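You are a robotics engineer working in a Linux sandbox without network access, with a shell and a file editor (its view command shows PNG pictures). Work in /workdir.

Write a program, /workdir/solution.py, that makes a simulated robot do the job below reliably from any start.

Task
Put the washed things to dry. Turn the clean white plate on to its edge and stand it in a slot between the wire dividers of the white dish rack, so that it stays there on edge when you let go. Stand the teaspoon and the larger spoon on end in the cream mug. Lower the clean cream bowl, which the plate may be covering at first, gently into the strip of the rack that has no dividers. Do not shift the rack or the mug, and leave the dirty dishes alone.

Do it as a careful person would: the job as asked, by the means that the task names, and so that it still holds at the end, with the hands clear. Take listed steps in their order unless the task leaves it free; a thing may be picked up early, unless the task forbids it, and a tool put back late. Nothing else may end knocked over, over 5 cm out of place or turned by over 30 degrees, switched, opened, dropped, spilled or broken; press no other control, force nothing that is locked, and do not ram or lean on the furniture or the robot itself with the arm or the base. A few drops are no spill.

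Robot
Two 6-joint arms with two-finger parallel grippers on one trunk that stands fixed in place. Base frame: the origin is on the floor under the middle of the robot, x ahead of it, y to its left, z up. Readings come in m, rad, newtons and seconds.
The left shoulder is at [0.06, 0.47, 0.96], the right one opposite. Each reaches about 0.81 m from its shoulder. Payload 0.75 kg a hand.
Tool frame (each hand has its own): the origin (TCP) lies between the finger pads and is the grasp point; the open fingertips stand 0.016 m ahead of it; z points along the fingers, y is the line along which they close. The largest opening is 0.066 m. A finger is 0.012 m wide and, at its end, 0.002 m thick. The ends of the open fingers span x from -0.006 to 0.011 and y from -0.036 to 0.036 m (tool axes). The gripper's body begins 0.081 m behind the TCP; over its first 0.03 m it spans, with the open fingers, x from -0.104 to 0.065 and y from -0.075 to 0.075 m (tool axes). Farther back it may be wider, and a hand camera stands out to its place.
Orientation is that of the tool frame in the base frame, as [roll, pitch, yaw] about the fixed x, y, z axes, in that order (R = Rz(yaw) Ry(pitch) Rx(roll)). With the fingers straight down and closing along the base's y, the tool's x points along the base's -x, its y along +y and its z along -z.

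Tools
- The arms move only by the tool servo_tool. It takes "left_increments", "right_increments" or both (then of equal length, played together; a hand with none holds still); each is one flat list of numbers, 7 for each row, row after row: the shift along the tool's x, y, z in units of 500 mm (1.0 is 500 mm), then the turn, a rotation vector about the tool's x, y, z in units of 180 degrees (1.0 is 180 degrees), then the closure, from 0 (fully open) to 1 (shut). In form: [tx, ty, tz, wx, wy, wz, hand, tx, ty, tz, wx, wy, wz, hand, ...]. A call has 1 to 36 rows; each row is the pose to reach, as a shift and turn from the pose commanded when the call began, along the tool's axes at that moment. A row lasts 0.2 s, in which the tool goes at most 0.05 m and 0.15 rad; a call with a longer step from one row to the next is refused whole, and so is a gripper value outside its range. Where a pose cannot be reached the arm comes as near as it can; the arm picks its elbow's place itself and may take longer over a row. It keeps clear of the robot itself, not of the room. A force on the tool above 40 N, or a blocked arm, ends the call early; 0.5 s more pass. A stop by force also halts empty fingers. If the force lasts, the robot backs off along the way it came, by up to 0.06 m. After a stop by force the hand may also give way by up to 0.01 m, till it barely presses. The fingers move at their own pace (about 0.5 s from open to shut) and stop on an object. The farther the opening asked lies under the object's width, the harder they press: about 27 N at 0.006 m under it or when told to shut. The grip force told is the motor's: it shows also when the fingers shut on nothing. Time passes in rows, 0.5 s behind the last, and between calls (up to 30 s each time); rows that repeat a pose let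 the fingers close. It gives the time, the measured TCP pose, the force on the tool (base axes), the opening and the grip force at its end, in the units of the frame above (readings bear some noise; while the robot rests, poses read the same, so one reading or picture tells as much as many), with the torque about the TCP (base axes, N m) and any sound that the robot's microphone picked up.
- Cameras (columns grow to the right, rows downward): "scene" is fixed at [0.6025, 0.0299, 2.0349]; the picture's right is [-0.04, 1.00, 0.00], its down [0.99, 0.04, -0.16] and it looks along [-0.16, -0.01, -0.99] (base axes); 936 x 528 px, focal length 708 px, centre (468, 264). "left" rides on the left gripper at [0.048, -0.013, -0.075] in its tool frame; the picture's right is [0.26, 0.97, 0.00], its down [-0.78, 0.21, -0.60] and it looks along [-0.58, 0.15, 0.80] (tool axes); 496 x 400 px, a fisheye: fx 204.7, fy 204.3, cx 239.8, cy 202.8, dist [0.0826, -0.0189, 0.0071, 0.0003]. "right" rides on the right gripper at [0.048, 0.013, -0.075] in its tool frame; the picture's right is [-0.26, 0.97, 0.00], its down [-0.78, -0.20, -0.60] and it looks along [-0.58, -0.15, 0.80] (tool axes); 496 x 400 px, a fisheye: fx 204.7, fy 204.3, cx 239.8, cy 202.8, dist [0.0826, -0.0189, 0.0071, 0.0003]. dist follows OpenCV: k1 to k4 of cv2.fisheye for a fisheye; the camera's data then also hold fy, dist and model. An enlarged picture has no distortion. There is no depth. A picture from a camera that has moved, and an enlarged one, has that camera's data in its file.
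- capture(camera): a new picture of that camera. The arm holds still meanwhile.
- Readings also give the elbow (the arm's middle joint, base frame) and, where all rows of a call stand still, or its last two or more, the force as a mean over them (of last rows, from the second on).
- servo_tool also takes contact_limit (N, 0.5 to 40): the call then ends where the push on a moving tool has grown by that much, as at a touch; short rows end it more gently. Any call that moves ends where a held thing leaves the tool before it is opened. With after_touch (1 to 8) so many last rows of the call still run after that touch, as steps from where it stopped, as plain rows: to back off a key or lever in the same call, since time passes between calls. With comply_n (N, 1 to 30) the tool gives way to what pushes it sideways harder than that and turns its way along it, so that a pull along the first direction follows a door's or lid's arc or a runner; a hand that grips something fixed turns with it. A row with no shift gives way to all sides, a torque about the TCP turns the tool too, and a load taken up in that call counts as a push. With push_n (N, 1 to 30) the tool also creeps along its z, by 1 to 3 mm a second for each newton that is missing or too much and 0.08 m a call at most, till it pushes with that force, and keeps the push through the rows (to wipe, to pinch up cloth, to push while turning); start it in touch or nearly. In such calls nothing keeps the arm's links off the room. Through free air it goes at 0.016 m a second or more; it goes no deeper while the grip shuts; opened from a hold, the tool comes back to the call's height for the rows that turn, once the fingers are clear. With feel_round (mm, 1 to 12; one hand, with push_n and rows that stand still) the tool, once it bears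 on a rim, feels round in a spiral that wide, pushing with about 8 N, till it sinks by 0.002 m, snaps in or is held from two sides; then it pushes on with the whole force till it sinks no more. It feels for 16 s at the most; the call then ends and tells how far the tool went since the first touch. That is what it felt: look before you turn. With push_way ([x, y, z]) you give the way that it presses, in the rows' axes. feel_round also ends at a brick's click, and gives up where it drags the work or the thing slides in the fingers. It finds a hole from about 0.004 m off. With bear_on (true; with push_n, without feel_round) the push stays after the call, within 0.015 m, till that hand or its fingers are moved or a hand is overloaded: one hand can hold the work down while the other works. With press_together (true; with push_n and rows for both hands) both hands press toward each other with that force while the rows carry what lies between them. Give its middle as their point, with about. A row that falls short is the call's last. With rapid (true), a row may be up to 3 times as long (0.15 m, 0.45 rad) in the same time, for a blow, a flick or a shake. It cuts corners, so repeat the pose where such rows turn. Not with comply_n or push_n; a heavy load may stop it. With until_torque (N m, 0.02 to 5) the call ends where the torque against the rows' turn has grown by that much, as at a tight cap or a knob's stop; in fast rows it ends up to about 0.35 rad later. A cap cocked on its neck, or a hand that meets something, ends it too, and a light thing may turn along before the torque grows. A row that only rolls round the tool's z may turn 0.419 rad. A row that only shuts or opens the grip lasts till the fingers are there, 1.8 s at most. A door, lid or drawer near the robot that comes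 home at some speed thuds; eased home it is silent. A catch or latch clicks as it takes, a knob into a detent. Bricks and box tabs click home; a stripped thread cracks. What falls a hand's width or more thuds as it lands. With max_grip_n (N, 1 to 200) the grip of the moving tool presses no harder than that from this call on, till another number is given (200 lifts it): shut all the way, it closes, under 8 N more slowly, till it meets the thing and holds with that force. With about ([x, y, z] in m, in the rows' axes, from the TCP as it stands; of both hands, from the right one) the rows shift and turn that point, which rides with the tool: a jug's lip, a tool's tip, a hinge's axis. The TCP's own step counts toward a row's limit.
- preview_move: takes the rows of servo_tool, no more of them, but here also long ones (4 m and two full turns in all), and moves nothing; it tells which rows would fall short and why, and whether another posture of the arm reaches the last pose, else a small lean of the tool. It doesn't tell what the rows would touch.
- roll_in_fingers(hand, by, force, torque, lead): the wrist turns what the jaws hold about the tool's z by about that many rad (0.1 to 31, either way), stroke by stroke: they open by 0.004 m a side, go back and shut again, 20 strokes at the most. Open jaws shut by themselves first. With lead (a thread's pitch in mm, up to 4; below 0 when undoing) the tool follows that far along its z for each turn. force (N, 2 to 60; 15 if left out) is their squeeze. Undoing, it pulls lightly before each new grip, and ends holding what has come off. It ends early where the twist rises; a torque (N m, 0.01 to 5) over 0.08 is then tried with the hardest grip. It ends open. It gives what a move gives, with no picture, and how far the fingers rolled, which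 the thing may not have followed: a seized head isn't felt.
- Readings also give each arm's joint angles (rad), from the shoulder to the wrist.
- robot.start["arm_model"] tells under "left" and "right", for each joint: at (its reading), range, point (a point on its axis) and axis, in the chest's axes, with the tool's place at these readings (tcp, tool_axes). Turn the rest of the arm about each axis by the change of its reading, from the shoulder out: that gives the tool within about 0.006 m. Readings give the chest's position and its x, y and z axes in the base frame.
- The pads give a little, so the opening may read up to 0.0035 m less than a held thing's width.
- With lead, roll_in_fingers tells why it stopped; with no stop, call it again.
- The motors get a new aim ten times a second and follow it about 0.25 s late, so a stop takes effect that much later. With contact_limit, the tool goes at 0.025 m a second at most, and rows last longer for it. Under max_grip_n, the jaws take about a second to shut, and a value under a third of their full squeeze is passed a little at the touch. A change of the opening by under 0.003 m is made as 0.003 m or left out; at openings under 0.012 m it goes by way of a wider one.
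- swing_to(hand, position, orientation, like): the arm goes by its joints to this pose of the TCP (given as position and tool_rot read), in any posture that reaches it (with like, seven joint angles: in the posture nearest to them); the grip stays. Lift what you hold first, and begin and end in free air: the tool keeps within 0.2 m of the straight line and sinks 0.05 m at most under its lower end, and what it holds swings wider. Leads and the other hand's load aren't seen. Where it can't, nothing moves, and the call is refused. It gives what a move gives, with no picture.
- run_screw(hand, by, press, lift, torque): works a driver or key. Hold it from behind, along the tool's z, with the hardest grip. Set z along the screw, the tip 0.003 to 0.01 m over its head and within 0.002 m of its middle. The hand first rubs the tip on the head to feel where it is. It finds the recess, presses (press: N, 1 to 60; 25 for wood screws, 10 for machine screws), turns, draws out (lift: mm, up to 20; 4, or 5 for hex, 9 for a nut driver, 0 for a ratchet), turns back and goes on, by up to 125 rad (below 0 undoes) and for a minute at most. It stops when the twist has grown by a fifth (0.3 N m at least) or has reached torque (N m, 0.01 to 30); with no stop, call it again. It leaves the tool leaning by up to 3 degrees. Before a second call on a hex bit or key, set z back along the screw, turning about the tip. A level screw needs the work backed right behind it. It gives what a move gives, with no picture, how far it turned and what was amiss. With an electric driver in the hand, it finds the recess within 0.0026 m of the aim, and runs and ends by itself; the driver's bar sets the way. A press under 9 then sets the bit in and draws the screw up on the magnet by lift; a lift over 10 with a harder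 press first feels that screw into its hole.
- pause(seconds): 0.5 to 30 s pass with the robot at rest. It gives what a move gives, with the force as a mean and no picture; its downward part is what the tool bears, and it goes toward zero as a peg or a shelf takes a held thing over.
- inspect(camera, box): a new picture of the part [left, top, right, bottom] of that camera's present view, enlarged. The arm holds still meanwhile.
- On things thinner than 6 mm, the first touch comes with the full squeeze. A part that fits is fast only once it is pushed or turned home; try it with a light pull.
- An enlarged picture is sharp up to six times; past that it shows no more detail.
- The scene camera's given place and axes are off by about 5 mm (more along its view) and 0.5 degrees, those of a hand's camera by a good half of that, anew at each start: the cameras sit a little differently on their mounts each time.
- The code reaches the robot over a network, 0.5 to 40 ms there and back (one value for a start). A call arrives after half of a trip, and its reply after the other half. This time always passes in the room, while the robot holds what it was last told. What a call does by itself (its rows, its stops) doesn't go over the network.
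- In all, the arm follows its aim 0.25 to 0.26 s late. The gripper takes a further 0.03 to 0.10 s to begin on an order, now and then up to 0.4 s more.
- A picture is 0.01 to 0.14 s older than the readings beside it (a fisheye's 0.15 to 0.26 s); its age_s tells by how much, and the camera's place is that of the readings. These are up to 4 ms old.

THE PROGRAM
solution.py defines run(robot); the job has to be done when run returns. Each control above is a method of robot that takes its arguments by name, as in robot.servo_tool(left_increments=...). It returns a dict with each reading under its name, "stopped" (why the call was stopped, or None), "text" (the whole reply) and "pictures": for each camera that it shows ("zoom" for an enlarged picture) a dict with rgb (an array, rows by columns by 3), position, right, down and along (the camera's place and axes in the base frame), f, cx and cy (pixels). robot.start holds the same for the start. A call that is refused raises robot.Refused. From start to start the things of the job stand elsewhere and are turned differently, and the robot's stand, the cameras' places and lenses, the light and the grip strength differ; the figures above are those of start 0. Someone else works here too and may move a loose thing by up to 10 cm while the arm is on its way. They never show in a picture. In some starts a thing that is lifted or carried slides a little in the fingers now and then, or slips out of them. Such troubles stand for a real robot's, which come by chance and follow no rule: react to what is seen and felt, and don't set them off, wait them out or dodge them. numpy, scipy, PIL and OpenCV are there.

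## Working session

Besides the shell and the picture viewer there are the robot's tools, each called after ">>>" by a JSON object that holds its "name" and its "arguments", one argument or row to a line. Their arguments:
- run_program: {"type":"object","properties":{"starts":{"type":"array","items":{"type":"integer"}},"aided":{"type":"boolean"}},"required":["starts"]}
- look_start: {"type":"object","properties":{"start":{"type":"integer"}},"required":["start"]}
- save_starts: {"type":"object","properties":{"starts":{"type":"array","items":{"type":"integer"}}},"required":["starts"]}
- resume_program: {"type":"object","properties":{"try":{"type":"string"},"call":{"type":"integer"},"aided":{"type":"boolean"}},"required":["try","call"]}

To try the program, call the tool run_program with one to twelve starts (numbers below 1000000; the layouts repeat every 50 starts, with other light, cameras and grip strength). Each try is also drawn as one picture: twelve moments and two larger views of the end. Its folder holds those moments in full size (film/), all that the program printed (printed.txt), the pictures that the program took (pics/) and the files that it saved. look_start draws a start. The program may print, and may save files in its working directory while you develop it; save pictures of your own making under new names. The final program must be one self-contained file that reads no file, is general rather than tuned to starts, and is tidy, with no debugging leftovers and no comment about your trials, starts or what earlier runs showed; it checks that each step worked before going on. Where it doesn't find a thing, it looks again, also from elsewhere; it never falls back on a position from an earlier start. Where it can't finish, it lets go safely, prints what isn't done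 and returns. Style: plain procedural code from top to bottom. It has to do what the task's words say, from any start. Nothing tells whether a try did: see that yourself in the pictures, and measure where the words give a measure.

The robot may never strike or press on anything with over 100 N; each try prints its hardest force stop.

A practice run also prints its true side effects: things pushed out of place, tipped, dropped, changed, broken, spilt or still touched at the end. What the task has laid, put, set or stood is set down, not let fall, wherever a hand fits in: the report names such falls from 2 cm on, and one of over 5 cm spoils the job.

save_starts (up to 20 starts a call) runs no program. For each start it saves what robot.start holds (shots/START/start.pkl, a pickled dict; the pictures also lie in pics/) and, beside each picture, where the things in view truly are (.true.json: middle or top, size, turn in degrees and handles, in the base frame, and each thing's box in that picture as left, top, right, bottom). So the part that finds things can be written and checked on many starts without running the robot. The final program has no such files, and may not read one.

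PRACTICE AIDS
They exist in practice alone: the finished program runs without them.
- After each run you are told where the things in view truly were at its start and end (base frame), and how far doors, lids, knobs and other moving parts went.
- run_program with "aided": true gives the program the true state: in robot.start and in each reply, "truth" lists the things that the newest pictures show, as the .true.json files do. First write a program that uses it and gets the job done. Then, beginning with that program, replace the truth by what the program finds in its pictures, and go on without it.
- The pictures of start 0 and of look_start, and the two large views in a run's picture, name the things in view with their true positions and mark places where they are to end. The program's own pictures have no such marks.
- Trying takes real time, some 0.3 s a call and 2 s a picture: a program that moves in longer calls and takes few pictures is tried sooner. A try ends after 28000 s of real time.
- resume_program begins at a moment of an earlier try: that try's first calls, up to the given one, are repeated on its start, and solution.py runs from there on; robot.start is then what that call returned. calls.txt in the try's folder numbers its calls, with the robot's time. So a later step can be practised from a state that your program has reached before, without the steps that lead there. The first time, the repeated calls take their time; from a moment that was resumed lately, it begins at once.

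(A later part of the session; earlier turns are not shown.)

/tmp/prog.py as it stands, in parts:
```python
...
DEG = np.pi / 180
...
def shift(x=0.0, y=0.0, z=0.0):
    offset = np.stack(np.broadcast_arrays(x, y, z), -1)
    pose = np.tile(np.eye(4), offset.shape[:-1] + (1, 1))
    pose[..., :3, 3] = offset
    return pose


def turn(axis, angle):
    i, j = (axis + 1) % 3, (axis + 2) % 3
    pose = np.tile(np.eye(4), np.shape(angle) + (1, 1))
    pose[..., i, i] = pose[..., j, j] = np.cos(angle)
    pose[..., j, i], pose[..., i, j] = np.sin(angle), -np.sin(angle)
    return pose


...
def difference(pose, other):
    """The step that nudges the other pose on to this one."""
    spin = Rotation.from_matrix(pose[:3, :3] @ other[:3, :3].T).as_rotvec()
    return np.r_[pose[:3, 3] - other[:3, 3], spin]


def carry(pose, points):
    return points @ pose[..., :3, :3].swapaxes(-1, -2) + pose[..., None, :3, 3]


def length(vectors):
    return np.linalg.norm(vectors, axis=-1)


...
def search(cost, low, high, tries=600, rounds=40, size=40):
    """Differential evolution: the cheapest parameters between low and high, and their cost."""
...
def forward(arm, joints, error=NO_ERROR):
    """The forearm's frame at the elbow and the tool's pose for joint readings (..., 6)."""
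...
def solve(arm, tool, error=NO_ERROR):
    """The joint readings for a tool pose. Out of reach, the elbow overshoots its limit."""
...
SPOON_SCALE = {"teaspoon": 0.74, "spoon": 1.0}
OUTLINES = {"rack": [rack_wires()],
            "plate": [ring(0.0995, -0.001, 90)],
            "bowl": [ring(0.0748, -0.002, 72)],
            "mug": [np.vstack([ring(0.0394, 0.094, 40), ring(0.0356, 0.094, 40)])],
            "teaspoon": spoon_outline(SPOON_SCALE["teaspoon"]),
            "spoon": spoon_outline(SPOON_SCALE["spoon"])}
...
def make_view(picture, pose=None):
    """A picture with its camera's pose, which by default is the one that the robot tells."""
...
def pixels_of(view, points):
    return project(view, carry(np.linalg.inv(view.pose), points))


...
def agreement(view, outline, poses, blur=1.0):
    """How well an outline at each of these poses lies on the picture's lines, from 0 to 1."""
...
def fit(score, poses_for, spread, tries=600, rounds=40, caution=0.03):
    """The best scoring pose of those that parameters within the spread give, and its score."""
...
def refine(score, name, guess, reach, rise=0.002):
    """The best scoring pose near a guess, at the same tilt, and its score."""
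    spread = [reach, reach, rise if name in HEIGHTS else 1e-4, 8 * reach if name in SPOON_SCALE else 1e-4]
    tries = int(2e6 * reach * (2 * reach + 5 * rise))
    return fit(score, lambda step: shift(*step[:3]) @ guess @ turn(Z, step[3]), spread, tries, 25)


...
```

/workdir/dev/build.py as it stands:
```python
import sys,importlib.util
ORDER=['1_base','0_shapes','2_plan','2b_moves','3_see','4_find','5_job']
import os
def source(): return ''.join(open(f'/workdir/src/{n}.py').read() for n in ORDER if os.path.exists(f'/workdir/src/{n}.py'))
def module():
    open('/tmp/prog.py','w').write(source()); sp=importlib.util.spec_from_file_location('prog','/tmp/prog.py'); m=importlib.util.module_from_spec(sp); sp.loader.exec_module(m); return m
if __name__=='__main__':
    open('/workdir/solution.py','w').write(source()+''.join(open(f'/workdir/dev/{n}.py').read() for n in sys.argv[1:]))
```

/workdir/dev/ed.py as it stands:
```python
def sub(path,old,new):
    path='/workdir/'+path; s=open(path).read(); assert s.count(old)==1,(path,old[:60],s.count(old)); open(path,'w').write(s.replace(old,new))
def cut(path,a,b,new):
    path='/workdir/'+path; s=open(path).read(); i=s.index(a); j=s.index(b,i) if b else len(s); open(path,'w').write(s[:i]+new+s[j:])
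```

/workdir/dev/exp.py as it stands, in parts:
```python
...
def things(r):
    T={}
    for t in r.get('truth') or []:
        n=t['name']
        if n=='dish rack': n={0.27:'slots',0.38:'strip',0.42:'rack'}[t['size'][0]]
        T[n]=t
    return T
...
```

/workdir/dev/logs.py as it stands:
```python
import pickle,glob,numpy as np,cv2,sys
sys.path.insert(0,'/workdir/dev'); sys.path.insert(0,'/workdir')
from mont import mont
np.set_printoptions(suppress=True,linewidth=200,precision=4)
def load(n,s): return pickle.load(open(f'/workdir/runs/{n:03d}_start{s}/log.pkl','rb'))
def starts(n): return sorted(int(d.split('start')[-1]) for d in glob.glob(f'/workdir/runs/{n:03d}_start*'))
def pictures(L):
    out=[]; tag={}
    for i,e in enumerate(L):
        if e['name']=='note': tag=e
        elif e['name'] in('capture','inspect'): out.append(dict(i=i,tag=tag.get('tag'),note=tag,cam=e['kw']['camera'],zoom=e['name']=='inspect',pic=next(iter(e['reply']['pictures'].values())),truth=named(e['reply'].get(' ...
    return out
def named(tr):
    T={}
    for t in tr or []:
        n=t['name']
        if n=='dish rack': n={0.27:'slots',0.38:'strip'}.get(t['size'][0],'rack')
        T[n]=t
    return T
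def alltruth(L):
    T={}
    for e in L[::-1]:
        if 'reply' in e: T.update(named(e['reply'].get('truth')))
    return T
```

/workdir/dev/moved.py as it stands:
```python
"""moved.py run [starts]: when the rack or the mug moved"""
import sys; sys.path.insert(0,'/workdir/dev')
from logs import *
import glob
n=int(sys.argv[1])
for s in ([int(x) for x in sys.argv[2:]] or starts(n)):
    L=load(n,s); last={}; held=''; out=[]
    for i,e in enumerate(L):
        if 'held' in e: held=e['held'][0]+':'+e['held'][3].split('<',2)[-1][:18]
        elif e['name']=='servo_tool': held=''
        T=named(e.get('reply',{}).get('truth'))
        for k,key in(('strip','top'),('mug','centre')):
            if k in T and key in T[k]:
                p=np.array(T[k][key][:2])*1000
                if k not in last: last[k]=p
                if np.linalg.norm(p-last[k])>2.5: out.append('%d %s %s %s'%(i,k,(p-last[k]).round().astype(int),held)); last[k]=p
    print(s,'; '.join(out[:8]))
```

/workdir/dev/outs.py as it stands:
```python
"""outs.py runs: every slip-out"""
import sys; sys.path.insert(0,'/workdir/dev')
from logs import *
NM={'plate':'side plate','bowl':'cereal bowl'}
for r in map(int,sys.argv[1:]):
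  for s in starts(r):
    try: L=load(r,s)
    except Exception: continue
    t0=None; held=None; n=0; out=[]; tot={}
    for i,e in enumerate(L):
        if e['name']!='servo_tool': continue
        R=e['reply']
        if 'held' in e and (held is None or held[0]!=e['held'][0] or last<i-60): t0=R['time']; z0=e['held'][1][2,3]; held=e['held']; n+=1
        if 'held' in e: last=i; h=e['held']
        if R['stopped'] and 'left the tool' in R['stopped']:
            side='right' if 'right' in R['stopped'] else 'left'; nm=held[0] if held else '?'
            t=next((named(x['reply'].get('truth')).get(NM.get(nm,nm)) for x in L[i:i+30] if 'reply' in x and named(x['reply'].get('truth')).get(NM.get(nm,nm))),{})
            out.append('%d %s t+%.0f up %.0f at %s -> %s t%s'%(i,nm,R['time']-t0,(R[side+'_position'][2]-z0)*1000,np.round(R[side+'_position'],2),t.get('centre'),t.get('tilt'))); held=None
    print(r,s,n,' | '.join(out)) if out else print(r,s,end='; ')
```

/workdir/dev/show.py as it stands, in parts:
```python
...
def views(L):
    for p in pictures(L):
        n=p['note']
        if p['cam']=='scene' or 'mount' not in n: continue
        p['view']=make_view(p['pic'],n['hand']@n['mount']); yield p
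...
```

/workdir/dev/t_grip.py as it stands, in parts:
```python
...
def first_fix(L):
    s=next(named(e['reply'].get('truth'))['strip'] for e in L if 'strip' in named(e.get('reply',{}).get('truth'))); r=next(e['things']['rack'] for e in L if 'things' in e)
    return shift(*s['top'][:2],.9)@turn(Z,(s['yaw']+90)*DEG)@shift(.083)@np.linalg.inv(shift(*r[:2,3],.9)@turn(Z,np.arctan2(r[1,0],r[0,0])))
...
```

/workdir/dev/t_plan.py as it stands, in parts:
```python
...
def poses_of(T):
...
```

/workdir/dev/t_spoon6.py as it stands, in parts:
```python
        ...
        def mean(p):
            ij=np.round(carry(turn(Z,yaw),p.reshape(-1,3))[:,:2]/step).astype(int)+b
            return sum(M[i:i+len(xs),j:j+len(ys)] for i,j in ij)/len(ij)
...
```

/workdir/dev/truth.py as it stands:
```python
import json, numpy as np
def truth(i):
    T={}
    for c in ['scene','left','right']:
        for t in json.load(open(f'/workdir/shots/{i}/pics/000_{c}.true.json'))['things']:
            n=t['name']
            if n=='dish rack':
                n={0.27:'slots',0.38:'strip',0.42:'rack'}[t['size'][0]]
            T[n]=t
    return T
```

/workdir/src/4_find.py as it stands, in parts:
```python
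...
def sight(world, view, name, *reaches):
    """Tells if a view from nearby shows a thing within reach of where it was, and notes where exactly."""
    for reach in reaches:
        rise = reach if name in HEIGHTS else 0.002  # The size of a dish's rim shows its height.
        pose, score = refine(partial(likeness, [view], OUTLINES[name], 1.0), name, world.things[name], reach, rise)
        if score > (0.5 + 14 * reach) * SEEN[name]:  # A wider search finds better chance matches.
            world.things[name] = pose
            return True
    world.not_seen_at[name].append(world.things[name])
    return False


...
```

```bash
cd /workdir; grep -v "glance" runs/033_start68/out.txt | sed -n '/IN PLACE teaspoon/,$p' | grep -v "recognise mug" | cut -c1-120 | head -70
```

```text
223 NOT IN PLACE teaspoon 0.06 err [ 63 -12 184] true [0.44, -0.426, 0.907] 18
242  recognise spoon 3 best 0.49 other 0.42 [ 0.305 -0.4    0.9  ] tilt 0 err [ 2 -2  0]
242  recognise teaspoon 3 best 0.38 other 0.45 [ 0.429 -0.427  0.9  ] tilt 0 err [-5 -1  0]
242 choose 0.032 [-0.01  0.4  -0.01 -0.   -1.    0.38  1.51 -0.49  0.01  0.  ]
242 choose 0.017 [ 0.01  0.43 -0.19 -0.    0.44  0.02 -0.21  1.94]
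246  sight teaspoon 0.52 True [2. 4. 0.] 1deg err [-3  3  0]
250  sight teaspoon 0.42 True [ 1.  4. -0.] 1deg err [-2  7  0]
268  short pick [-1.  1. -1.] w 0.0218
319 choose 0.002 [-0.03  0.    0.09  0.   -0.35  0.2  -0.74  0.07  0.    0.  ]
323  sight teaspoon 0.46 True [-6.  3.  0.] 3deg err [-2  4  0]
327  sight teaspoon 0.47 True [ 1. -1. -0.] 0deg err [-2  3  0]
355  short pick [-1. -0.  0.] w 0.0221
369  sight mug 0.59 True [3. 2. 0.] 0deg err [-4  4  1]
369 choose 0.001 [0.2  1.16 0.12 0.   0.  ]
388  grip teaspoon 0.30 [0. 0. 0.] [-0. -0.  0.] hand [0. 0. 0.] err [-1 -1 -5]
390 choose 0.000 [0.19 1.15 0.1  0.   0.  ]
407  grip teaspoon 0.33 [-2.  2.  2.] [ 9.  6. -1.] hand [-2. -1.  2.] err [-2 -1 -2]
407 choose 0.000 [0.17 1.82 0.6  0.   0.  ]
447  short put [-1.  1. -1.] w 0.0073
468  aslarge 0.18
468 IN PLACE teaspoon 0.36 err [-1  8  5] true [0.513, -0.45, 0.97] 117
470 choose 0.001 [-0.04  0.09  0.18  0.    0.49  0.42 -0.55 -0.22  0.    0.  ]
474  sight spoon 0.30 True [-2.  3.  0.] 4deg err [2 2 0]
478  sight spoon 0.24 True [4. 1. 0.] 0deg err [5 3 0]
502  short pick [-1. -0.  2.] w 0.0264
Trouble: the fingers did not get a good hold of the spoon
523  recognise spoon 3 best 0.49 other 0.45 [ 0.304 -0.382  0.9  ] tilt 0 err [ 1 -2  0]
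523 choose 0.001 [-0.05 -0.01  0.01 -0.    0.    0.41 -0.05 -0.26  0.    0.  ]
526  sight spoon 0.28 True [4. 1. 0.] 2deg err [ 5 -1  0]
530  sight spoon 0.13 False [0. 0. 0.] 0deg err [ 5 -1  0]
Trouble: the spoon has been moved
550  recognise spoon 3 best 0.51 other 0.46 [ 0.305 -0.383  0.9  ] tilt 0 err [ 2 -3  0]
550 choose 0.001 [-0.05  0.03  0.04 -0.    0.2   0.41 -0.2  -0.42  0.    0.  ]
553  sight spoon 0.29 True [ 2.  3. -0.] 2deg err [ 4 -1  0]
557  sight spoon 0.17 False [0. 0. 0.] 0deg err [ 4 -1  0]
Trouble: the spoon has been moved
577  recognise spoon 3 best 0.50 other 0.33 [ 0.287 -0.375  0.9  ] tilt 0 err [-16   5   0]
577 choose 0.001 [-0.05  0.04  0.04  0.    0.1   0.42 -0.41 -0.17  0.    0.  ]
580  sight spoon 0.34 True [17. -2. -0.] 0deg err [1 2 0]
580 choose 0.001 [-0.04  0.04  0.    0.    0.02  0.42 -0.3  -0.51  0.    0.  ]
583  sight spoon 0.33 True [-1. -1.  0.] 0deg err [0 1 0]
587  sight spoon 0.16 False [0. 0. 0.] 0deg err [0 1 0]
Trouble: the spoon has been moved
607  recognise spoon 3 best 0.51 other 0.44 [ 0.304 -0.381  0.9  ] tilt 0 err [ 1 -1  0]
607 choose 0.001 [-0.05  0.01  0.05 -0.    0.08  0.18  1.06 -0.41  0.    0.  ]
610  sight spoon 0.32 True [3. 3. 0.] 3deg err [4 1 0]
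614  sight spoon 0.16 False [0. 0. 0.] 0deg err [4 1 0]
Trouble: the spoon has been moved
634  recognise spoon 3 best 0.50 other 0.45 [ 0.303 -0.382  0.9  ] tilt 0 err [ 0 -2  0]
634 choose 0.001 [-0.05 -0.    0.03 -0.    0.19  0.19  0.96 -0.5   0.    0.  ]
637  sight spoon 0.30 True [ 5.  2. -0.] 1deg err [4 0 0]
641  sight spoon 0.16 False [0. 0. 0.] 0deg err [4 0 0]
Trouble: the spoon has been moved
661  recognise spoon 3 best 0.52 other 0.45 [ 0.306 -0.382  0.9  ] tilt 0 err [ 3 -2  0]
661 choose 0.001 [-0.04  0.    0.03 -0.    0.02  0.19  1.02 -0.42  0.    0.  ]
664  sight spoon 0.30 True [2. 3. 0.] 3deg err [4 1 0]
668  sight spoon 0.17 False [0. 0. 0.] 0deg err [4 1 0]
Trouble: the spoon has been moved
688  recognise spoon 3 best 0.51 other 0.41 [ 0.307 -0.38   0.9  ] tilt 0 err [ 3 -1  0]
688 choose 0.001 [-0.04  0.01  0.02  0.    0.22  0.26  1.05 -0.37  0.    0.  ]
691  sight spoon 0.31 True [-1.  1.  0.] 0deg err [2 1 0]
695  sight spoon 0.18 False [0. 0. 0.] 0deg err [2 1 0]
Trouble: the spoon has been moved
715  recognise spoon 3 best 0.50 other 0.45 [ 0.302 -0.381  0.9  ] tilt 0 err [-1 -2  0]
715 choose 0.001 [-0.05  0.01  0.04  0.    0.04  0.21  1.07 -0.39  0.    0.  ]
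718  sight spoon 0.31 True [ 3.  3. -0.] 2deg err [2 1 0]
722  sight spoon 0.16 False [0. 0. 0.] 0deg err [2 1 0]
Trouble: the spoon has been moved
742  recognise bowl 3 best 0.65 other 0.27 [0.454 0.333 0.966] tilt 0 err [ 3  0 -2]
742 choose 0.006 [ 1.12  0.24  0.2   0.   -0.    3.41 -2.28  0.    0.    0.  ]
```

```bash
cd /workdir && python3 dev/show.py 33 68 473,477,525,529,582,586 2>&1 | tail -3; python3 dev/outs.py 33 | cut -c1-200; grep -v glance runs/033_start68/out.txt | sed -n '/IN PLACE plate/,/NOT IN PLACE tea/p' | cut -c1-120
```

```text
33 61 6 102 plate t+6 up 63 at [0.35 0.3  1.07] -> [0.462, 0.323, 0.973] t2 | 451 spoon t+5 up 40 at [ 0.35 -0.4   0.95] -> [0.307, -0.395, 0.909] t0
33 68 4 207 teaspoon t+26 up 195 at [ 0.49 -0.42  1.11] -> [0.44, -0.428, 0.907] t1
33 77; 33 80; 33 89; 33 161; 
139 IN PLACE plate 0.41 err [ 1  5 -6] true [0.402, 0.092, 1.014] 84
157  recognise mug 3 best 0.70 other 0.33 [ 0.502 -0.469  0.9  ] tilt 0 err [-5  2  1]
157  recognise spoon 3 best 0.53 other 0.34 [ 0.301 -0.395  0.9  ] tilt 0 err [-2  1  0]
157  recognise teaspoon 3 best 0.62 other 0.42 [ 0.363 -0.369  0.9  ] tilt 0 err [0 1 0]
157 choose 0.005 [-0.03  0.   -0.22  0.   -1.    0.42  0.86 -0.    0.01  0.  ]
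161  sight teaspoon 0.40 True [-3. -1. -0.] 0deg err [-3  0  0]
165  sight teaspoon 0.35 True [ 6. -0. -0.] 0deg err [3 0 0]
191  short pick [-2.  1.  3.] w 0.0215
206  sight mug 0.67 True [ 1.  1. -0.] 0deg err [-4  4  1]
206 choose 0.002 [ 0.42  1.07 -0.    0.01  0.  ]
Trouble: the right arm stopped in row 10 (right hand): the held thing left the tool; the commanded pose is now the measu
223  aslarge 0.12
223 NOT IN PLACE teaspoon 0.06 err [ 63 -12 184] true [0.44, -0.426, 0.907] 18
```

View /workdir/view/a.png

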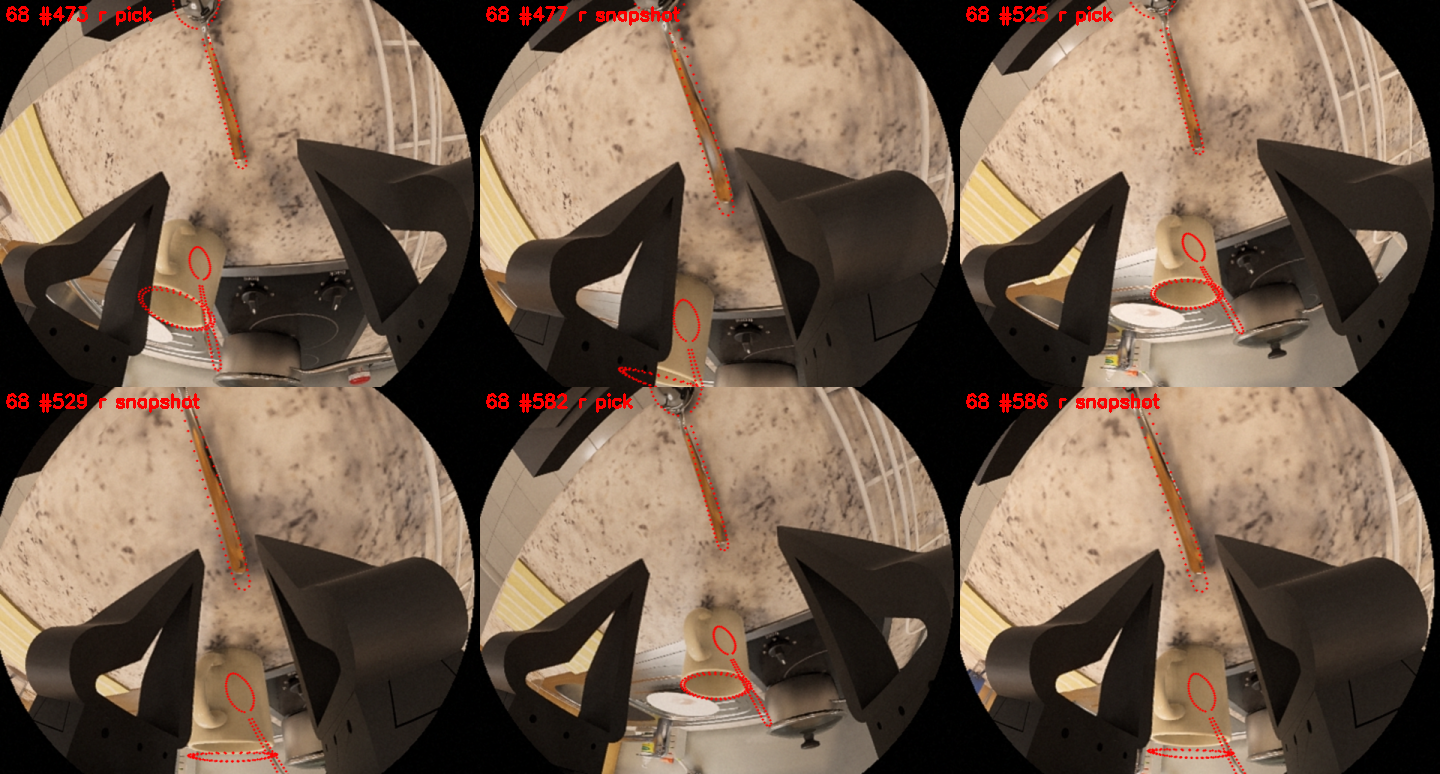

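```bash
cd /workdir; cat > dev/t_sight4.py <<'E'
"""spoon sights replayed: whole outline, handle only, share of the bowl in the picture"""
import sys; sys.path.insert(0,'/workdir/dev')
from t_plan import *
from t_grip import first_fix
from show import views
def one(a):
    r,s=a; L=load(r,s); out=[]; fix=first_fix(L)
    for p in views(L):
        if p['cam']!='right' or p['zoom'] or 'pick' not in p['tag'][:14]: continue
        n=p['note']; v=p['view']; first='hand0' in n; reach=.018 if first else .008
        th=[k for k in SPOON_SCALE if k in n['things'] and n['things'][k][2,2]>.9]
        if not th: continue
        name=min(th,key=lambda k:length(np.cross(n['hand'][:3,2],n['things'][k][:3,3]-n['hand'][:3,3]))+(.02 if k=='spoon' else 0)); B=n['things'][name]
        T={}
        for e in L[:p['i']+1]: T.update(named(e.get('reply',{}).get('truth')))
        d=difference(np.linalg.inv(fix)@poses_of(T)[name],B); there=length(d[:2])<reach+.008 and abs(d[5])<.3
        u=pixels_of(v,carry(B,OUTLINES[name][1][:,0])); H,W=v.image.shape[:2]; share=np.mean((u.real>0)&(u.real<W)&(u.imag>0)&(u.imag<H))
        a=refine(partial(likeness,[v],OUTLINES[name],1.),name,B,reach); b=refine(partial(likeness,[v],OUTLINES[name][:1],1.),name,B,reach)
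        out.append((r,s,p['i'],name,first,there,share,a[1],b[1],length(difference(a[0],b[0])[:2])))
    return out
if __name__=='__main__':
    from multiprocessing import Pool
    R=sum(Pool(2).map(one,[(r,s) for r in eval(sys.argv[1]) for s in starts(r)],1),[])
    for name in SPOON_SCALE:
      for first in(True,False):
        for there in(True,False):
          for lo,hi in((0,.3),(.3,.7),(.7,1.1)):
            A=np.array([x[7:] for x in R if x[3]==name and x[4]==first and x[5]==there and lo<=x[6]<hi])
            if len(A): print(name,'1st' if first else '2nd','there' if there else 'gone ',lo,'n',len(A),'all',np.percentile(A[:,0],[0,10,50,100]).round(2),'handle',np.percentile(A[:,1],[0,10,50,100]).round(2),'apart',(np.percentile(A[:,2],[50,100])*1e3).round())
E
OMP_NUM_THREADS=1 python3 dev/t_sight4.py "[25,28,30,31,32,33]"
```

```text
teaspoon 1st there 0.7 n 71 all [0.25 0.31 0.41 0.6 ] handle [0.33 0.41 0.55 0.74] apart [ 3. 20.]
teaspoon 1st gone  0.7 n 11 all [0.2  0.3  0.37 0.39] handle [0.34 0.62 0.63 0.67] apart [14. 31.]
teaspoon 2nd there 0.7 n 55 all [0.21 0.32 0.41 0.57] handle [0.3  0.39 0.5  0.76] apart [ 3. 11.]
teaspoon 2nd gone  0.7 n 12 all [0.09 0.1  0.31 0.42] handle [0.15 0.19 0.48 0.59] apart [ 7. 13.]
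spoon 1st there 0 n 1 all [0.28 0.28 0.28 0.28] handle [0.58 0.58 0.58 0.58] apart [11. 11.]
spoon 1st there 0.3 n 39 all [0.29 0.31 0.4  0.5 ] handle [0.56 0.58 0.65 0.72] apart [ 5. 16.]
spoon 1st there 0.7 n 14 all [0.39 0.44 0.46 0.51] handle [0.42 0.46 0.51 0.59] apart [3. 9.]
spoon 2nd there 0 n 28 all [0.14 0.16 0.23 0.34] handle [0.49 0.5  0.56 0.68] apart [ 6. 13.]
spoon 2nd there 0.3 n 11 all [0.28 0.28 0.36 0.45] handle [0.48 0.49 0.54 0.64] apart [ 8. 13.]
spoon 2nd there 0.7 n 9 all [0.34 0.36 0.47 0.49] handle [0.38 0.41 0.49 0.61] apart [ 4. 13.]
spoon 2nd gone  0 n 1 all [0.31 0.31 0.31 0.31] handle [0.67 0.67 0.67 0.67] apart [13. 13.]
spoon 2nd gone  0.7 n 2 all [0.26 0.28 0.34 0.42] handle [0.31 0.32 0.36 0.4 ] apart [2. 3.]
```

```bash
cd /workdir && sed -i 's/OUTLINES\[name\]\[:1\],1\.)/[np.vstack(OUTLINES[name])],1.)/' dev/t_sight4.py && OMP_NUM_THREADS=1 python3 dev/t_sight4.py "[25,28,30,31,32,33]"
```

```text
teaspoon 1st there 0.7 n 71 all [0.25 0.31 0.41 0.6 ] handle [0.27 0.33 0.46 0.64] apart [ 0. 12.]
teaspoon 1st gone  0.7 n 11 all [0.2  0.3  0.37 0.39] handle [0.23 0.38 0.39 0.41] apart [ 4. 23.]
teaspoon 2nd there 0.7 n 55 all [0.21 0.32 0.41 0.57] handle [0.29 0.34 0.44 0.59] apart [0. 3.]
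teaspoon 2nd gone  0.7 n 12 all [0.09 0.1  0.31 0.42] handle [0.12 0.13 0.38 0.46] apart [ 6. 12.]
spoon 1st there 0 n 1 all [0.28 0.28 0.28 0.28] handle [0.53 0.53 0.53 0.53] apart [11. 11.]
spoon 1st there 0.3 n 39 all [0.29 0.31 0.4  0.5 ] handle [0.46 0.5  0.56 0.68] apart [ 4. 17.]
spoon 1st there 0.7 n 14 all [0.39 0.44 0.46 0.51] handle [0.43 0.45 0.48 0.52] apart [0. 3.]
spoon 2nd there 0 n 28 all [0.14 0.16 0.23 0.34] handle [0.45 0.47 0.53 0.65] apart [ 7. 13.]
spoon 2nd there 0.3 n 11 all [0.28 0.28 0.36 0.45] handle [0.44 0.45 0.51 0.6 ] apart [ 0. 14.]
spoon 2nd there 0.7 n 9 all [0.34 0.36 0.47 0.49] handle [0.35 0.37 0.48 0.5 ] apart [0. 3.]
spoon 2nd gone  0 n 1 all [0.31 0.31 0.31 0.31] handle [0.65 0.65 0.65 0.65] apart [13. 13.]
spoon 2nd gone  0.7 n 2 all [0.26 0.28 0.34 0.42] handle [0.28 0.29 0.35 0.43] apart [2. 3.]
```

```bash
cd /workdir && cat > /tmp/a.py <<'E'
import sys; sys.path.insert(0,'/workdir/dev')
from t_sight4 import *
from multiprocessing import Pool
if __name__=='__main__':
    R=sum(Pool(2).map(one,[(r,s) for r in [23,24,25,28,30,31,32,33] for s in starts(r) if r>24],1),[])
    print('gone',['%d:%d#%d %s%d %.2f/%.2f'%(x[0],x[1],x[2],x[3][0],2-x[4],x[7],x[8]) for x in R if not x[5] and (x[0],x[1])!=(32,80)])
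    print('low',['%d:%d#%d %s%d %.2f/%.2f'%(x[0],x[1],x[2],x[3][0],2-x[4],x[7],x[8]) for x in R if x[5] and x[8]<.34])
E
OMP_NUM_THREADS=1 python3 /tmp/a.py; grep -h "sight .*spoon.*False" runs/02[58]_*/out.txt runs/03[0-2]*/out.txt | cut -c1-80
```

```text
gone ['25:15#215 t2 0.12/0.15', '25:26#280 s2 0.26/0.28', '28:29#219 t2 0.13/0.15', '28:30#166 t2 0.26/0.35', '28:30#218 t1 0.20/0.23', '30:35#168 t2 0.13/0.13', '30:36#366 s2 0.42/0.43', '30:36#594 s2 0.31/0.65', '33:77#172 t2 0.42/0.42', '33:161#164 t2 0.10/0.11']
low ['25:15#159 t1 0.30/0.33', '25:15#239 t1 0.32/0.32', '25:15#243 t2 0.31/0.32', '25:15#291 t2 0.31/0.32', '28:29#244 t1 0.27/0.27', '28:30#243 t1 0.29/0.29', '28:30#247 t2 0.32/0.33', '28:30#385 t1 0.29/0.30', '31:36#163 t2 0.24/0.33', '32:59#244 t1 0.25/0.30', '32:72#162 t1 0.30/0.31', '32:72#166 t2 0.27/0.30', '32:72#246 t2 0.21/0.29', '33:80#162 t1 0.30/0.33']
216  sight teaspoon 0.13 False [0. 0. 0.] 0deg err [-62 -10   0]
294  sight spoon 0.21 False [0. 0. 0.] 0deg err [ 9 -2  0]
220  sight teaspoon 0.13 False [0. 0. 0.] 0deg err [-29 -89   0]
219  sight teaspoon 0.20 False [0. 0. 0.] 0deg err [ -27 -377    0]
289  sight spoon 0.16 False [0. 0. 0.] 0deg err [14 -5  0]
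169  sight teaspoon 0.13 False [0. 0. 0.] 0deg err [ 4 90  0]
417  sight spoon 0.17 False [0. 0. 0.] 0deg err [11 -1  0]
284  sight spoon 0.19 False [0. 0. 0.] 0deg err [ 9 -1  0]
245  sight teaspoon 0.24 False [0. 0. 0.] 0deg err [ 5 11  2]
392  sight spoon 0.17 False [0. 0. 0.] 0deg err [7 3 0]
247  sight teaspoon 0.21 False [0. 0. 0.] 0deg err [8 5 2]
168  sight teaspoon 0.09 False [0. 0. 0.] 0deg err [ 62 -46   0]
```

```bash
cd /workdir && python3 - <<'E'
import sys; sys.path.insert(0,'dev')
from ed import *
sub('src/4_find.py','''    for reach in reaches:
        rise = reach''','''    outline = np.vstack(OUTLINES[name])  # Taken as a whole, since from so near a part may be out of view.
    for reach in reaches:
        rise = reach''')
sub('src/4_find.py','refine(partial(likeness, [view], OUTLINES[name], 1.0), name, world.things[name], reach, rise)','refine(partial(agreement, view, outline), name, world.things[name], reach, rise)')
E
python3 dev/build.py diag; cat dev/sum.py | head -30; for s in 61 80 161 89 77; do echo -n "$s: "; grep -c . runs/033_start$s/out.txt | tr '\n' ' '; grep "Trouble\|PLACE\|HAZARD" runs/033_start$s/out.txt | cut -c1-48 | sed 's/err.*//; s/^[0-9]* //' | tr '\n' ';'; echo; done; python3 dev/moved.py 33 | cut -c1-200
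```

```text
"""sum.py run [starts] [-k keywords]: short digest of out.txt"""
import sys,glob,re
n=int(sys.argv[1]); a=[x for x in sys.argv[2:] if x[0].isdigit()]; kw=[x for x in sys.argv[2:] if not x[0].isdigit()] or ['Trouble','PLACE','Not put','Error','File']
for d in sorted(glob.glob(f'/workdir/runs/{n:03d}_start*'),key=lambda d:int(d.split('start')[-1])):
    s=d.split('start')[-1]
    if a and s not in a: continue
    print('==',s); last=''; t=''
    for l in open(d+'/out.txt'):
        l=re.sub(r' +',' ',l.strip()).replace('[ ','[')
        if l[:1].isdigit(): t=l.split()[0]
        if any(k in l for k in kw) or kw==['all'] and 'glance' not in l: print((l if l[:1].isdigit() else '~'+t+' '+l)[:135])
61: 132 Trouble: the plate is not where it was;Trouble: the left arm stopped in row 3 (left han;IN PLACE plate 0.38 ;IN PLACE teaspoon 0.43 ;Trouble: the right arm stopped in row 1 (right h;IN PLACE spoon 0.59 ;IN PLACE bowl 0.47 ;
80: 85 IN PLACE plate 0.31 ;IN PLACE teaspoon 0.51 ;IN PLACE spoon 0.70 ;IN PLACE bowl 0.58 ;
161: 95 IN PLACE plate 0.41 ;Trouble: the teaspoon has been moved;IN PLACE teaspoon 0.42 ;IN PLACE spoon 0.58 ;IN PLACE bowl 0.49 ;
89: 88 IN PLACE plate 0.30 ;IN PLACE teaspoon 0.44 ;IN PLACE spoon 0.66 ;IN PLACE bowl 0.56 ;
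77: 91 IN PLACE plate 0.42 ;Trouble: the fingers did not get a good hold of ;IN PLACE teaspoon 0.45 ;IN PLACE spoon 0.66 ;IN PLACE bowl 0.46 ;
61 175 strip [-4  1] plate:measure_grip<line_; 563 mug [0 3] spoon:creep<put<move_to_; 567 mug [0 3] spoon:creep<put<move_to_
68 
77 
80 
89 603 strip [ 0 -3] bowl:creep<put<move_to_
161 
```

```bash
cd /workdir && python3 dev/sum.py 33 61 all | sed -n 1,34p; python3 dev/insert.py 33 plate 2>&1 | grep "^61" | sed -n '1,14p' | cut -c1-110
```

```text
== 61
3 rack 0.80 [0.415 0.051 0.895] [0.9 -2.2]
31 recognise plate 3 best 0.65 other 0.23 [0.464 0.326 0.984] tilt 0 err [7 -6 2]
31 recognise bowl 3 best 0.00 other 0.23 NONE askew 0.23
31 choose 0.007 [0. 0.34 -0.17 0. 0. -0.29 1.92 0.2 0. -0.8 ]
36 sight plate 0.55 True [-35. -35. 32.] 0deg err [-29 -40 34]
36 choose 0.015 [-0.12 0.34 -0.17 0. 0. -0.34 2.05 0.21 0. -0.95]
40 sight plate 0.63 True [-28. -24. 14.] 0deg err [-57 -64 48]
40 choose 0.023 [0.95 0.34 -0.13 0.4 0. -0.48 0.97 0.21 0. -0.75]
45 sight plate 0.34 False [0. 0. 0.] 0deg err [-57 -64 48]
~45 Trouble: the plate is not where it was
64 recognise plate 3 best 0.67 other 0.24 [0.459 0.327 0.984] tilt 0 err [2 -5 2]
64 recognise bowl 3 best 0.00 other 0.31 NONE askew 0.34
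64 choose 0.008 [-0.07 0.34 -0.17 0. 0. 0.85 1.99 0.14 0. -0.18]
70 sight plate 0.72 True [-26. -35. 27.] 0deg err [-24 -40 29]
70 choose 0.016 [-0.2 0.34 -0.17 0.42 0. 0.36 2.13 0.21 0. -0.17]
76 sight plate 0.56 True [30. 31. -7.] 0deg err [6 -10 21]
76 choose 0.015 [0.01 0.34 -0.08 0. 0. 7.75 1.9 0. 0. -0.42]
81 sight plate 0.71 True [-18. -23. 9.] 0deg err [-12 -32 30]
85 sight plate 0.65 True [4. -8. -2.] 0deg err [-9 -40 28]
94 short pick [1. -1. -1.] w 0.0359
~94 Trouble: the left arm stopped in row 3 (left hand): the held thing left the tool; the commanded pose is now the measured one
124 recognise plate 3 best 0.70 other 0.27 [0.463 0.32 0.984] tilt 0 err [4 -5 1]
124 recognise bowl 3 best 0.00 other 0.29 NONE askew 0.32
124 choose 0.062 [-0.11 0.34 -0.17 0. 0. -0.24 2.03 0.21 0. -0.99]
130 sight plate 0.66 True [-26. -35. 29.] 0deg err [-22 -39 30]
130 choose 0.023 [-0.21 0.34 -0.17 0.41 0. 8. 2.14 0. 0. -0.99]
136 sight plate 0.65 True [32. 32. -7.] 0deg err [10 -8 24]
136 choose 0.020 [-0.16 0.34 -0.17 0.39 0. 0.08 2.09 0.2 0. -0.91]
139 sight plate 0.72 True [0. -0. -2.] 0deg err [10 -8 22]
143 sight plate 0.66 True [2. -3. -4.] 0deg err [12 -11 18]
152 short pick [-1. -0. -1.] w 0.0359
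161 choose 0.006 [-0.45 2.09 0.2 0. -0.92]
182 grip plate 0.28 [0. 0. 0.] [-0. 0. -0.] hand [0. 0. 0.] err [-1 -11 5]
61 161 true [ 238 -104  271] 20 -10.0 bel [ 237 -124  279] 21 1 F [-10   5 -14]
61 162 true [169 -12 298] 34 -47.0 bel [168 -33 309] 34 -65 F [  3  -1 -11]
61 163 true [142 151 263] 64 62.0 bel [141 132 279] 62 50 F [ 6 -6  5]
61 164 true [ 81  76 225] 87 7.0 bel [ 79  60 239] 84 7 F [ -9   8 -13]
61 165 true [ 55 -64 192] 100 -4.0 bel [ 46 -76 204] 97 -0 F [-14  10 -12]
61 175 true [ 72 -44 201] 99 -4.0 bel [ 66 -51 208] 96 1 F [ 15 -11   6]
61 184 true [ 62 -75 231] 105 -6.0 bel [ 53 -83 238] 102 -0 F [2 0 4]
61 185 true [ 54 -73 205] 102 -5.0 bel [ 44 -80 212] 99 -0 F [ 1 -1  4]
61 196 true [ 77 -51 207] 100 -4.0 bel [ 66 -60 210] 97 -1 F [ 15 -12   6]
61 203 true [ 76 -50 208] 100 -4.0 bel [ 76 -63 206] 96 -1 F [ 5 -4 -1]
61 204 true [ 74 -52 212] 101 -4.0 bel [ 74 -66 210] 96 -0 F [ -8   6 -11]
61 205 true [ 73 -54 215] 101 -4.0 bel [ 73 -67 213] 97 -0 F [-13  10 -12]
61 206 true [ 68 -55 210] 101 -5.0 bel [ 68 -68 208] 96 -1 F [-14   9 -13]
61 207 true [ 65 -57 209] 100 -4.0 bel [ 64 -70 207] 96 -1 F [-13   9 -12]
```

```bash
cd /workdir && grep "sight plate\|rack\|grip plate" runs/033_start161/out.txt | head -4 | cut -c1-110; cat > /tmp/a.py <<'E'
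import sys; sys.path.insert(0,'/workdir/dev')
from show import *
L=load(33,61); arm=SimpleNamespace(shoulder=np.array([.06,.47,.96]))
for p in views(L):
    if p['cam']!='left' or p['zoom'] or p['i']>145 : continue
    n=p['note']; J=solve(arm,n['read'])
    if 'pick' not in p['tag'][:14]:
        if p['i']<32: print(p['i'],'J',J.round(2),'err',(n['error'][:6]/DEG).round(1),(n['error'][6:]*1e3).round())
        continue
    P=shift(.462,.326,.984); v=make_view(p['pic'],n['mount'])
    def poses(x):
        e=np.tile(n['error'][:6],(np.size(x[0]),1)); e[:,3:]+=np.array(x[:3]).T
        return np.linalg.inv(shift(*x[3:])@forward(arm,J+e,np.r_[np.zeros(6),n['error'][6:]])[1])@P
    sp=np.array([.2,.2,.2,.006,.006,.006])
    x,c=search(lambda x:.05*((x.T/sp)**2).mean(-1)-agreement(v,OUTLINES['plate'][0],poses(x),1.5),-sp,sp,30000,100)
    print(p['i'],'J',J.round(2),'%.2f'%-c,'extra',(x[:3]/DEG).round(1),(x[3:]*1e3).round())
E
python3 /tmp/a.py
```

```text
3 rack 0.85 [0.422 0.041 0.891] [-0.5 -3.2]
37  sight plate 0.80 True [-3. -7. -5.] 0deg err [-6 -5 -4]
41  sight plate 0.75 True [ 0.  0. -0.] 0deg err [-5 -5 -4]
80  grip plate 0.39 [-0.  0.  5.] [ 1.  0. -1.] hand [4. 2. 1.] err [ 4  2 -8]
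6 J [-1.   -0.01  0.99  0.22  1.84 -0.93] err [0. 0. 0. 0. 0. 0.] [0. 0. 0.]
17 J [-0.32 -0.43  1.42  0.07  1.88 -0.3 ] err [-0.1 -0.1 -0.2  0.6  2.8  1.3] [  5. -15.   7.]
22 J [ 0.54 -0.47  1.57 -0.46  1.83  0.3 ] err [-0.1 -0.2 -0.3  1.4  2.1  1.2] [  6. -15.   8.]
28 J [-0.21 -0.09  1.12  0.03  1.85 -0.21] err [ 0.  -0.3 -0.5  1.2  1.5  1. ] [ 7. -8. 11.]
35 J [-1.26 -0.27  2.64  1.37  1.23  2.45] 0.77 extra [-3.6 -1.5  0. ] [-6. -1. -6.]
39 J [-1.47 -0.46  2.63  1.29  1.31  2.61] 0.70 extra [-3.2 -1.  -0. ] [-5. -1. -6.]
44 J [-1.16  0.46  1.16  0.67  2.    2.68] 0.63 extra [-2.8 -1.6 -1.2] [ 1.  3. -5.]
69 J [-1.23 -0.38  2.71  1.43  1.17  2.5 ] 0.80 extra [-3.3 -0.5  0. ] [-2. -0. -6.]
75 J [-1.08 -0.58  2.38  0.82  1.07 -2.85] 0.65 extra [-2.3  0.5 -1.2] [ 2. -1. -6.]
80 J [-1.24 -0.42  2.64  1.4   1.17  2.57] 0.75 extra [-3.1 -0.3  0.2] [-1.  1. -6.]
84 J [-1.18 -0.31  2.59  1.46  1.11  2.53] 0.70 extra [-4.   0.5  0.1] [-3. -2. -5.]
129 J [-1.21 -0.4   2.73  1.47  1.11  2.5 ] 0.62 extra [-5.2  0.3  0.5] [ 2.  1. -4.]
135 J [-1.08 -0.58  2.37  0.82  1.05 -2.85] 0.60 extra [-2.4  1.5 -0.5] [-4. -2. -6.]
138 J [-0.9  -0.58  2.41  0.84  0.91 -2.81] 0.68 extra [-2.5  1.6 -0.7] [-4. -2. -6.]
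142 J [-0.78 -0.46  2.43  0.9   0.74 -2.85] 0.50 extra [-5.5  4.2  2.6] [ 6. -2. -5.]
```

```bash
cd /workdir && cat > dev/t_sight5.py <<'E'
"""dish sights replayed level and with free tilt; compares the place of the gripped rim point between the looks"""
import sys; sys.path.insert(0,'/workdir/dev')
from show import *
name=sys.argv[2]; R0=.091 if name=='plate' else .0715
def tilted(v,B,reach,t):
    return fit(partial(agreement,v,OUTLINES[name][0]),lambda s:shift(*s[:3])@B@turn(X,s[3])@turn(Y,s[4]),[reach]*3+[t,t],20000,80)
def one(a):
    r,s=a; L=load(r,s); out=[]; P=[p for p in views(L) if 'pick' in p['tag'][:14] and p['cam']=='left' and not p['zoom']]
    P=[p for p in P if (name=='bowl')==(p['note']['things']['plate'][2,2]<.5)]
    for p,q in zip(P,P[1:]):
        if 'hand0' not in p['note'] or 'hand0' in q['note']: continue
        B=p['note']['things'][name]; tcp=(q['note']['hand']@shift(z=.03))[:3,3]; d=(tcp-q['note']['things'][name][:3,3])*[1,1,0]; pt=np.r_[R0*d/length(d),1]; B=shift(*B[:3,3])
        line='%d:%3d'%(r,s); res=[]
        for t in(1e-4,.09):
            A,a=tilted(p['view'],B,.035,t); C,c=tilted(q['view'],A,.008,t/2); res.append(C)
            line+=' | %.2f %.2f d%s'%(a,c,((C@pt-A@pt)[:3]*1e3).round().astype(int))
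        line+=' tilt %s %s vs level %s'%((A[:2,2]/DEG).round().astype(int),(C[:2,2]/DEG).round().astype(int),((res[1]@pt-res[0]@pt)[:3]*1e3).round().astype(int))
        out.append(' '.join(line.split()).replace('[ ','['))
    return out
if __name__=='__main__':
    from multiprocessing import Pool
    print('\n'.join(sum(Pool(2).map(one,[(r,s) for r in eval(sys.argv[1]) for s in starts(r)],1),[])))
E
OMP_NUM_THREADS=1 python3 dev/t_sight5.py "[30,32,33]" plate; for r in 30 32 33; do python3 dev/insert.py $r plate 2>&1 | sed 's/[][]/ /g' | awk '$3=="true" && $7>85 {if(!($1 in n)){n[$1]=1; printf "%s:%d/%d ", $1,$6,$12}}'; done
```

```text
30: 34 | 0.77 0.73 d[3 2 0] | 0.77 0.73 d[3 2 0] tilt [0 0] [0 0] vs level [0 0 0]
30: 35 | 0.64 0.52 d[5 2 -3] | 0.77 0.72 d[4 1 -2] tilt [-2 0] [-2 0] vs level [2 1 -3]
30: 36 | 0.73 0.68 d[3 1 -2] | 0.79 0.74 d[3 1 -1] tilt [-1 0] [-1 0] vs level [1 0 -1]
30: 37 | 0.72 0.65 d[3 0 0] | 0.75 0.71 d[2 0 0] tilt [0 -1] [0 -1] vs level [-1 0 1]
30: 38 | 0.74 0.69 d[2 0 0] | 0.76 0.71 d[2 0 0] tilt [0 -1] [0 -1] vs level [0 0 0]
30: 39 | 0.68 0.48 d[4 4 -2] | 0.77 0.72 d[4 4 -2] tilt [2 0] [2 0] vs level [-3 -2 4]
32: 59 | 0.78 0.70 d[3 2 -1] | 0.78 0.71 d[2 2 0] tilt [0 0] [0 0] vs level [-1 0 1]
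32: 61 | 0.51 0.59 d[2 -4 -3] | 0.66 0.70 d[4 -1 -4] tilt [-1 -2] [-1 -2] vs level [3 3 -3]
32: 65 | 0.72 0.66 d[1 1 1] | 0.78 0.73 d[2 1 0] tilt [0 1] [-1 1] vs level [0 0 0]
32: 72 | 0.77 0.72 d[4 2 -2] | 0.79 0.74 d[4 2 -1] tilt [0 -1] [0 -1] vs level [0 0 0]
32: 75 | 0.72 0.53 d[6 4 -2] | 0.80 0.73 d[6 2 -2] tilt [1 1] [1 1] vs level [-2 -3 3]
32: 80 | 0.76 0.68 d[4 2 0] | 0.78 0.70 d[3 1 0] tilt [0 0] [0 0] vs level [0 0 -1]
33: 61 | 0.71 0.65 d[4 -8 -2] | 0.80 0.75 d[4 -4 -2] tilt [-2 -1] [-2 -1] vs level [21 21 -9]
33: 61 | 0.72 0.66 d[2 -3 -4] | 0.75 0.71 d[2 -2 -4] tilt [-1 -1] [-1 -1] vs level [3 2 -3]
33: 68 | 0.77 0.72 d[4 2 -1] | 0.77 0.73 d[4 2 -1] tilt [0 0] [0 0] vs level [0 0 0]
33: 77 | 0.70 0.72 d[6 3 -1] | 0.72 0.74 d[5 3 -1] tilt [0 -1] [0 -1] vs level [1 0 0]
33: 80 | 0.76 0.70 d[3 1 0] | 0.77 0.71 d[2 1 1] tilt [0 0] [0 0] vs level [0 0 -1]
33: 89 | 0.72 0.66 d[5 2 -2] | 0.76 0.69 d[4 1 -1] tilt [0 -1] [0 -1] vs level [0 0 0]
33:161 | 0.80 0.75 d[0 0 0] | 0.81 0.77 d[-2 -2 1] tilt [0 0] [1 0] vs level [-2 -2 2]
34:307/302 35:324/329 36:237/232 37:295/291 38:209/209 39:219/206 59:306/303 61:213/221 65:219/211 72:270/266 75:223/205 80:285/281 61:225/239 68:274/269 77:272/268 80:254/248 89:236/234 161:223/239 
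```

```bash
cd /workdir && OMP_NUM_THREADS=1 python3 dev/t_sight5.py "[30,32,33]" bowl; cat > /tmp/a.py <<'E'
import sys; sys.path.insert(0,'/workdir/dev')
from t_hand import *
for r in (28,30,32,33):
  for s in starts(r):
    L=load(r,s); z=[(named(e['reply'].get('truth')).get('side plate'),e) for e in L if 'held' in e and e['held'][0]=='plate' and 'line_up' in e['held'][3]]
    z=[(t['centre'][2],(e['held'][1]@e['held'][2])[2,3]) for t,e in z if t and t['tilt']>85]
    if z: print('%d:%d/%d'%(s,min(z)[0]*1e3-900,min(z)[1]*1e3-900),end=' ')
E
python3 /tmp/a.py
```

```text
30: 34 | 0.54 0.52 d[2 1 -5] | 0.57 0.53 d[2 2 -11] tilt [-1 -3] [-4 -1] vs level [1 0 -10]
30: 35 | 0.57 0.60 d[2 -1 -1] | 0.59 0.62 d[3 -2 0] tilt [2 -3] [2 -3] vs level [0 -2 6]
30: 36 | 0.59 0.52 d[0 1 -1] | 0.59 0.53 d[0 1 1] tilt [-1 0] [1 0] vs level [0 0 1]
30: 37 | 0.60 0.63 d[3 -1 -3] | 0.62 0.65 d[2 0 -4] tilt [0 -4] [0 -2] vs level [0 0 3]
30: 38 | 0.54 0.50 d[4 3 -3] | 0.54 0.51 d[4 3 -5] tilt [0 0] [-1 1] vs level [1 0 -1]
30: 39 | 0.59 0.54 d[-1 2 -4] | 0.60 0.59 d[0 2 -9] tilt [-2 -1] [-4 1] vs level [1 0 -9]
32: 59 | 0.56 0.48 d[3 2 -6] | 0.58 0.50 d[3 2 -4] tilt [-1 2] [-1 1] vs level [0 0 -2]
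32: 65 | 0.55 0.47 d[4 2 -6] | 0.56 0.47 d[2 0 -8] tilt [-2 -3] [-4 -1] vs level [-1 -2 -9]
32: 72 | 0.54 0.47 d[3 0 -5] | 0.55 0.49 d[2 1 -2] tilt [0 -2] [2 -2] vs level [0 1 3]
32: 75 | 0.63 0.62 d[3 -1 -6] | 0.63 0.64 d[3 -1 -7] tilt [1 -1] [0 -1] vs level [0 0 2]
32: 80 | 0.57 0.50 d[2 1 -2] | 0.58 0.53 d[2 1 1] tilt [0 1] [1 1] vs level [0 0 3]
33: 61 | 0.55 0.57 d[4 -5 -3] | 0.56 0.59 d[4 -5 -6] tilt [1 -1] [1 -3] vs level [0 -1 -1]
33: 68 | 0.54 0.49 d[3 4 -6] | 0.60 0.51 d[0 -1 -5] tilt [-3 -2] [-4 -3] vs level [-1 -3 -8]
33: 77 | 0.51 0.45 d[2 5 -6] | 0.56 0.53 d[-1 2 -3] tilt [-4 -2] [-3 -2] vs level [-1 -2 -8]
33: 80 | 0.59 0.48 d[1 3 -3] | 0.60 0.49 d[0 2 -3] tilt [1 -1] [1 -1] vs level [0 0 2]
33: 89 | 0.54 0.46 d[1 1 -2] | 0.54 0.47 d[2 2 1] tilt [0 0] [1 0] vs level [0 0 3]
33:161 | 0.55 0.57 d[1 -3 -3] | 0.56 0.58 d[1 -3 -3] tilt [0 2] [1 -1] vs level [0 0 2]
28:216/208 29:203/200 30:208/201 31:210/206 32:218/209 33:215/208 34:213/206 35:198/192 36:216/209 37:210/208 38:209/208 39:219/201 59:207/201 61:194/198 65:219/209 72:212/208 75:207/190 80:205/200 61:192/201 68:210/203 77:203/196 80:214/207 89:204/200 161:198/194 
```

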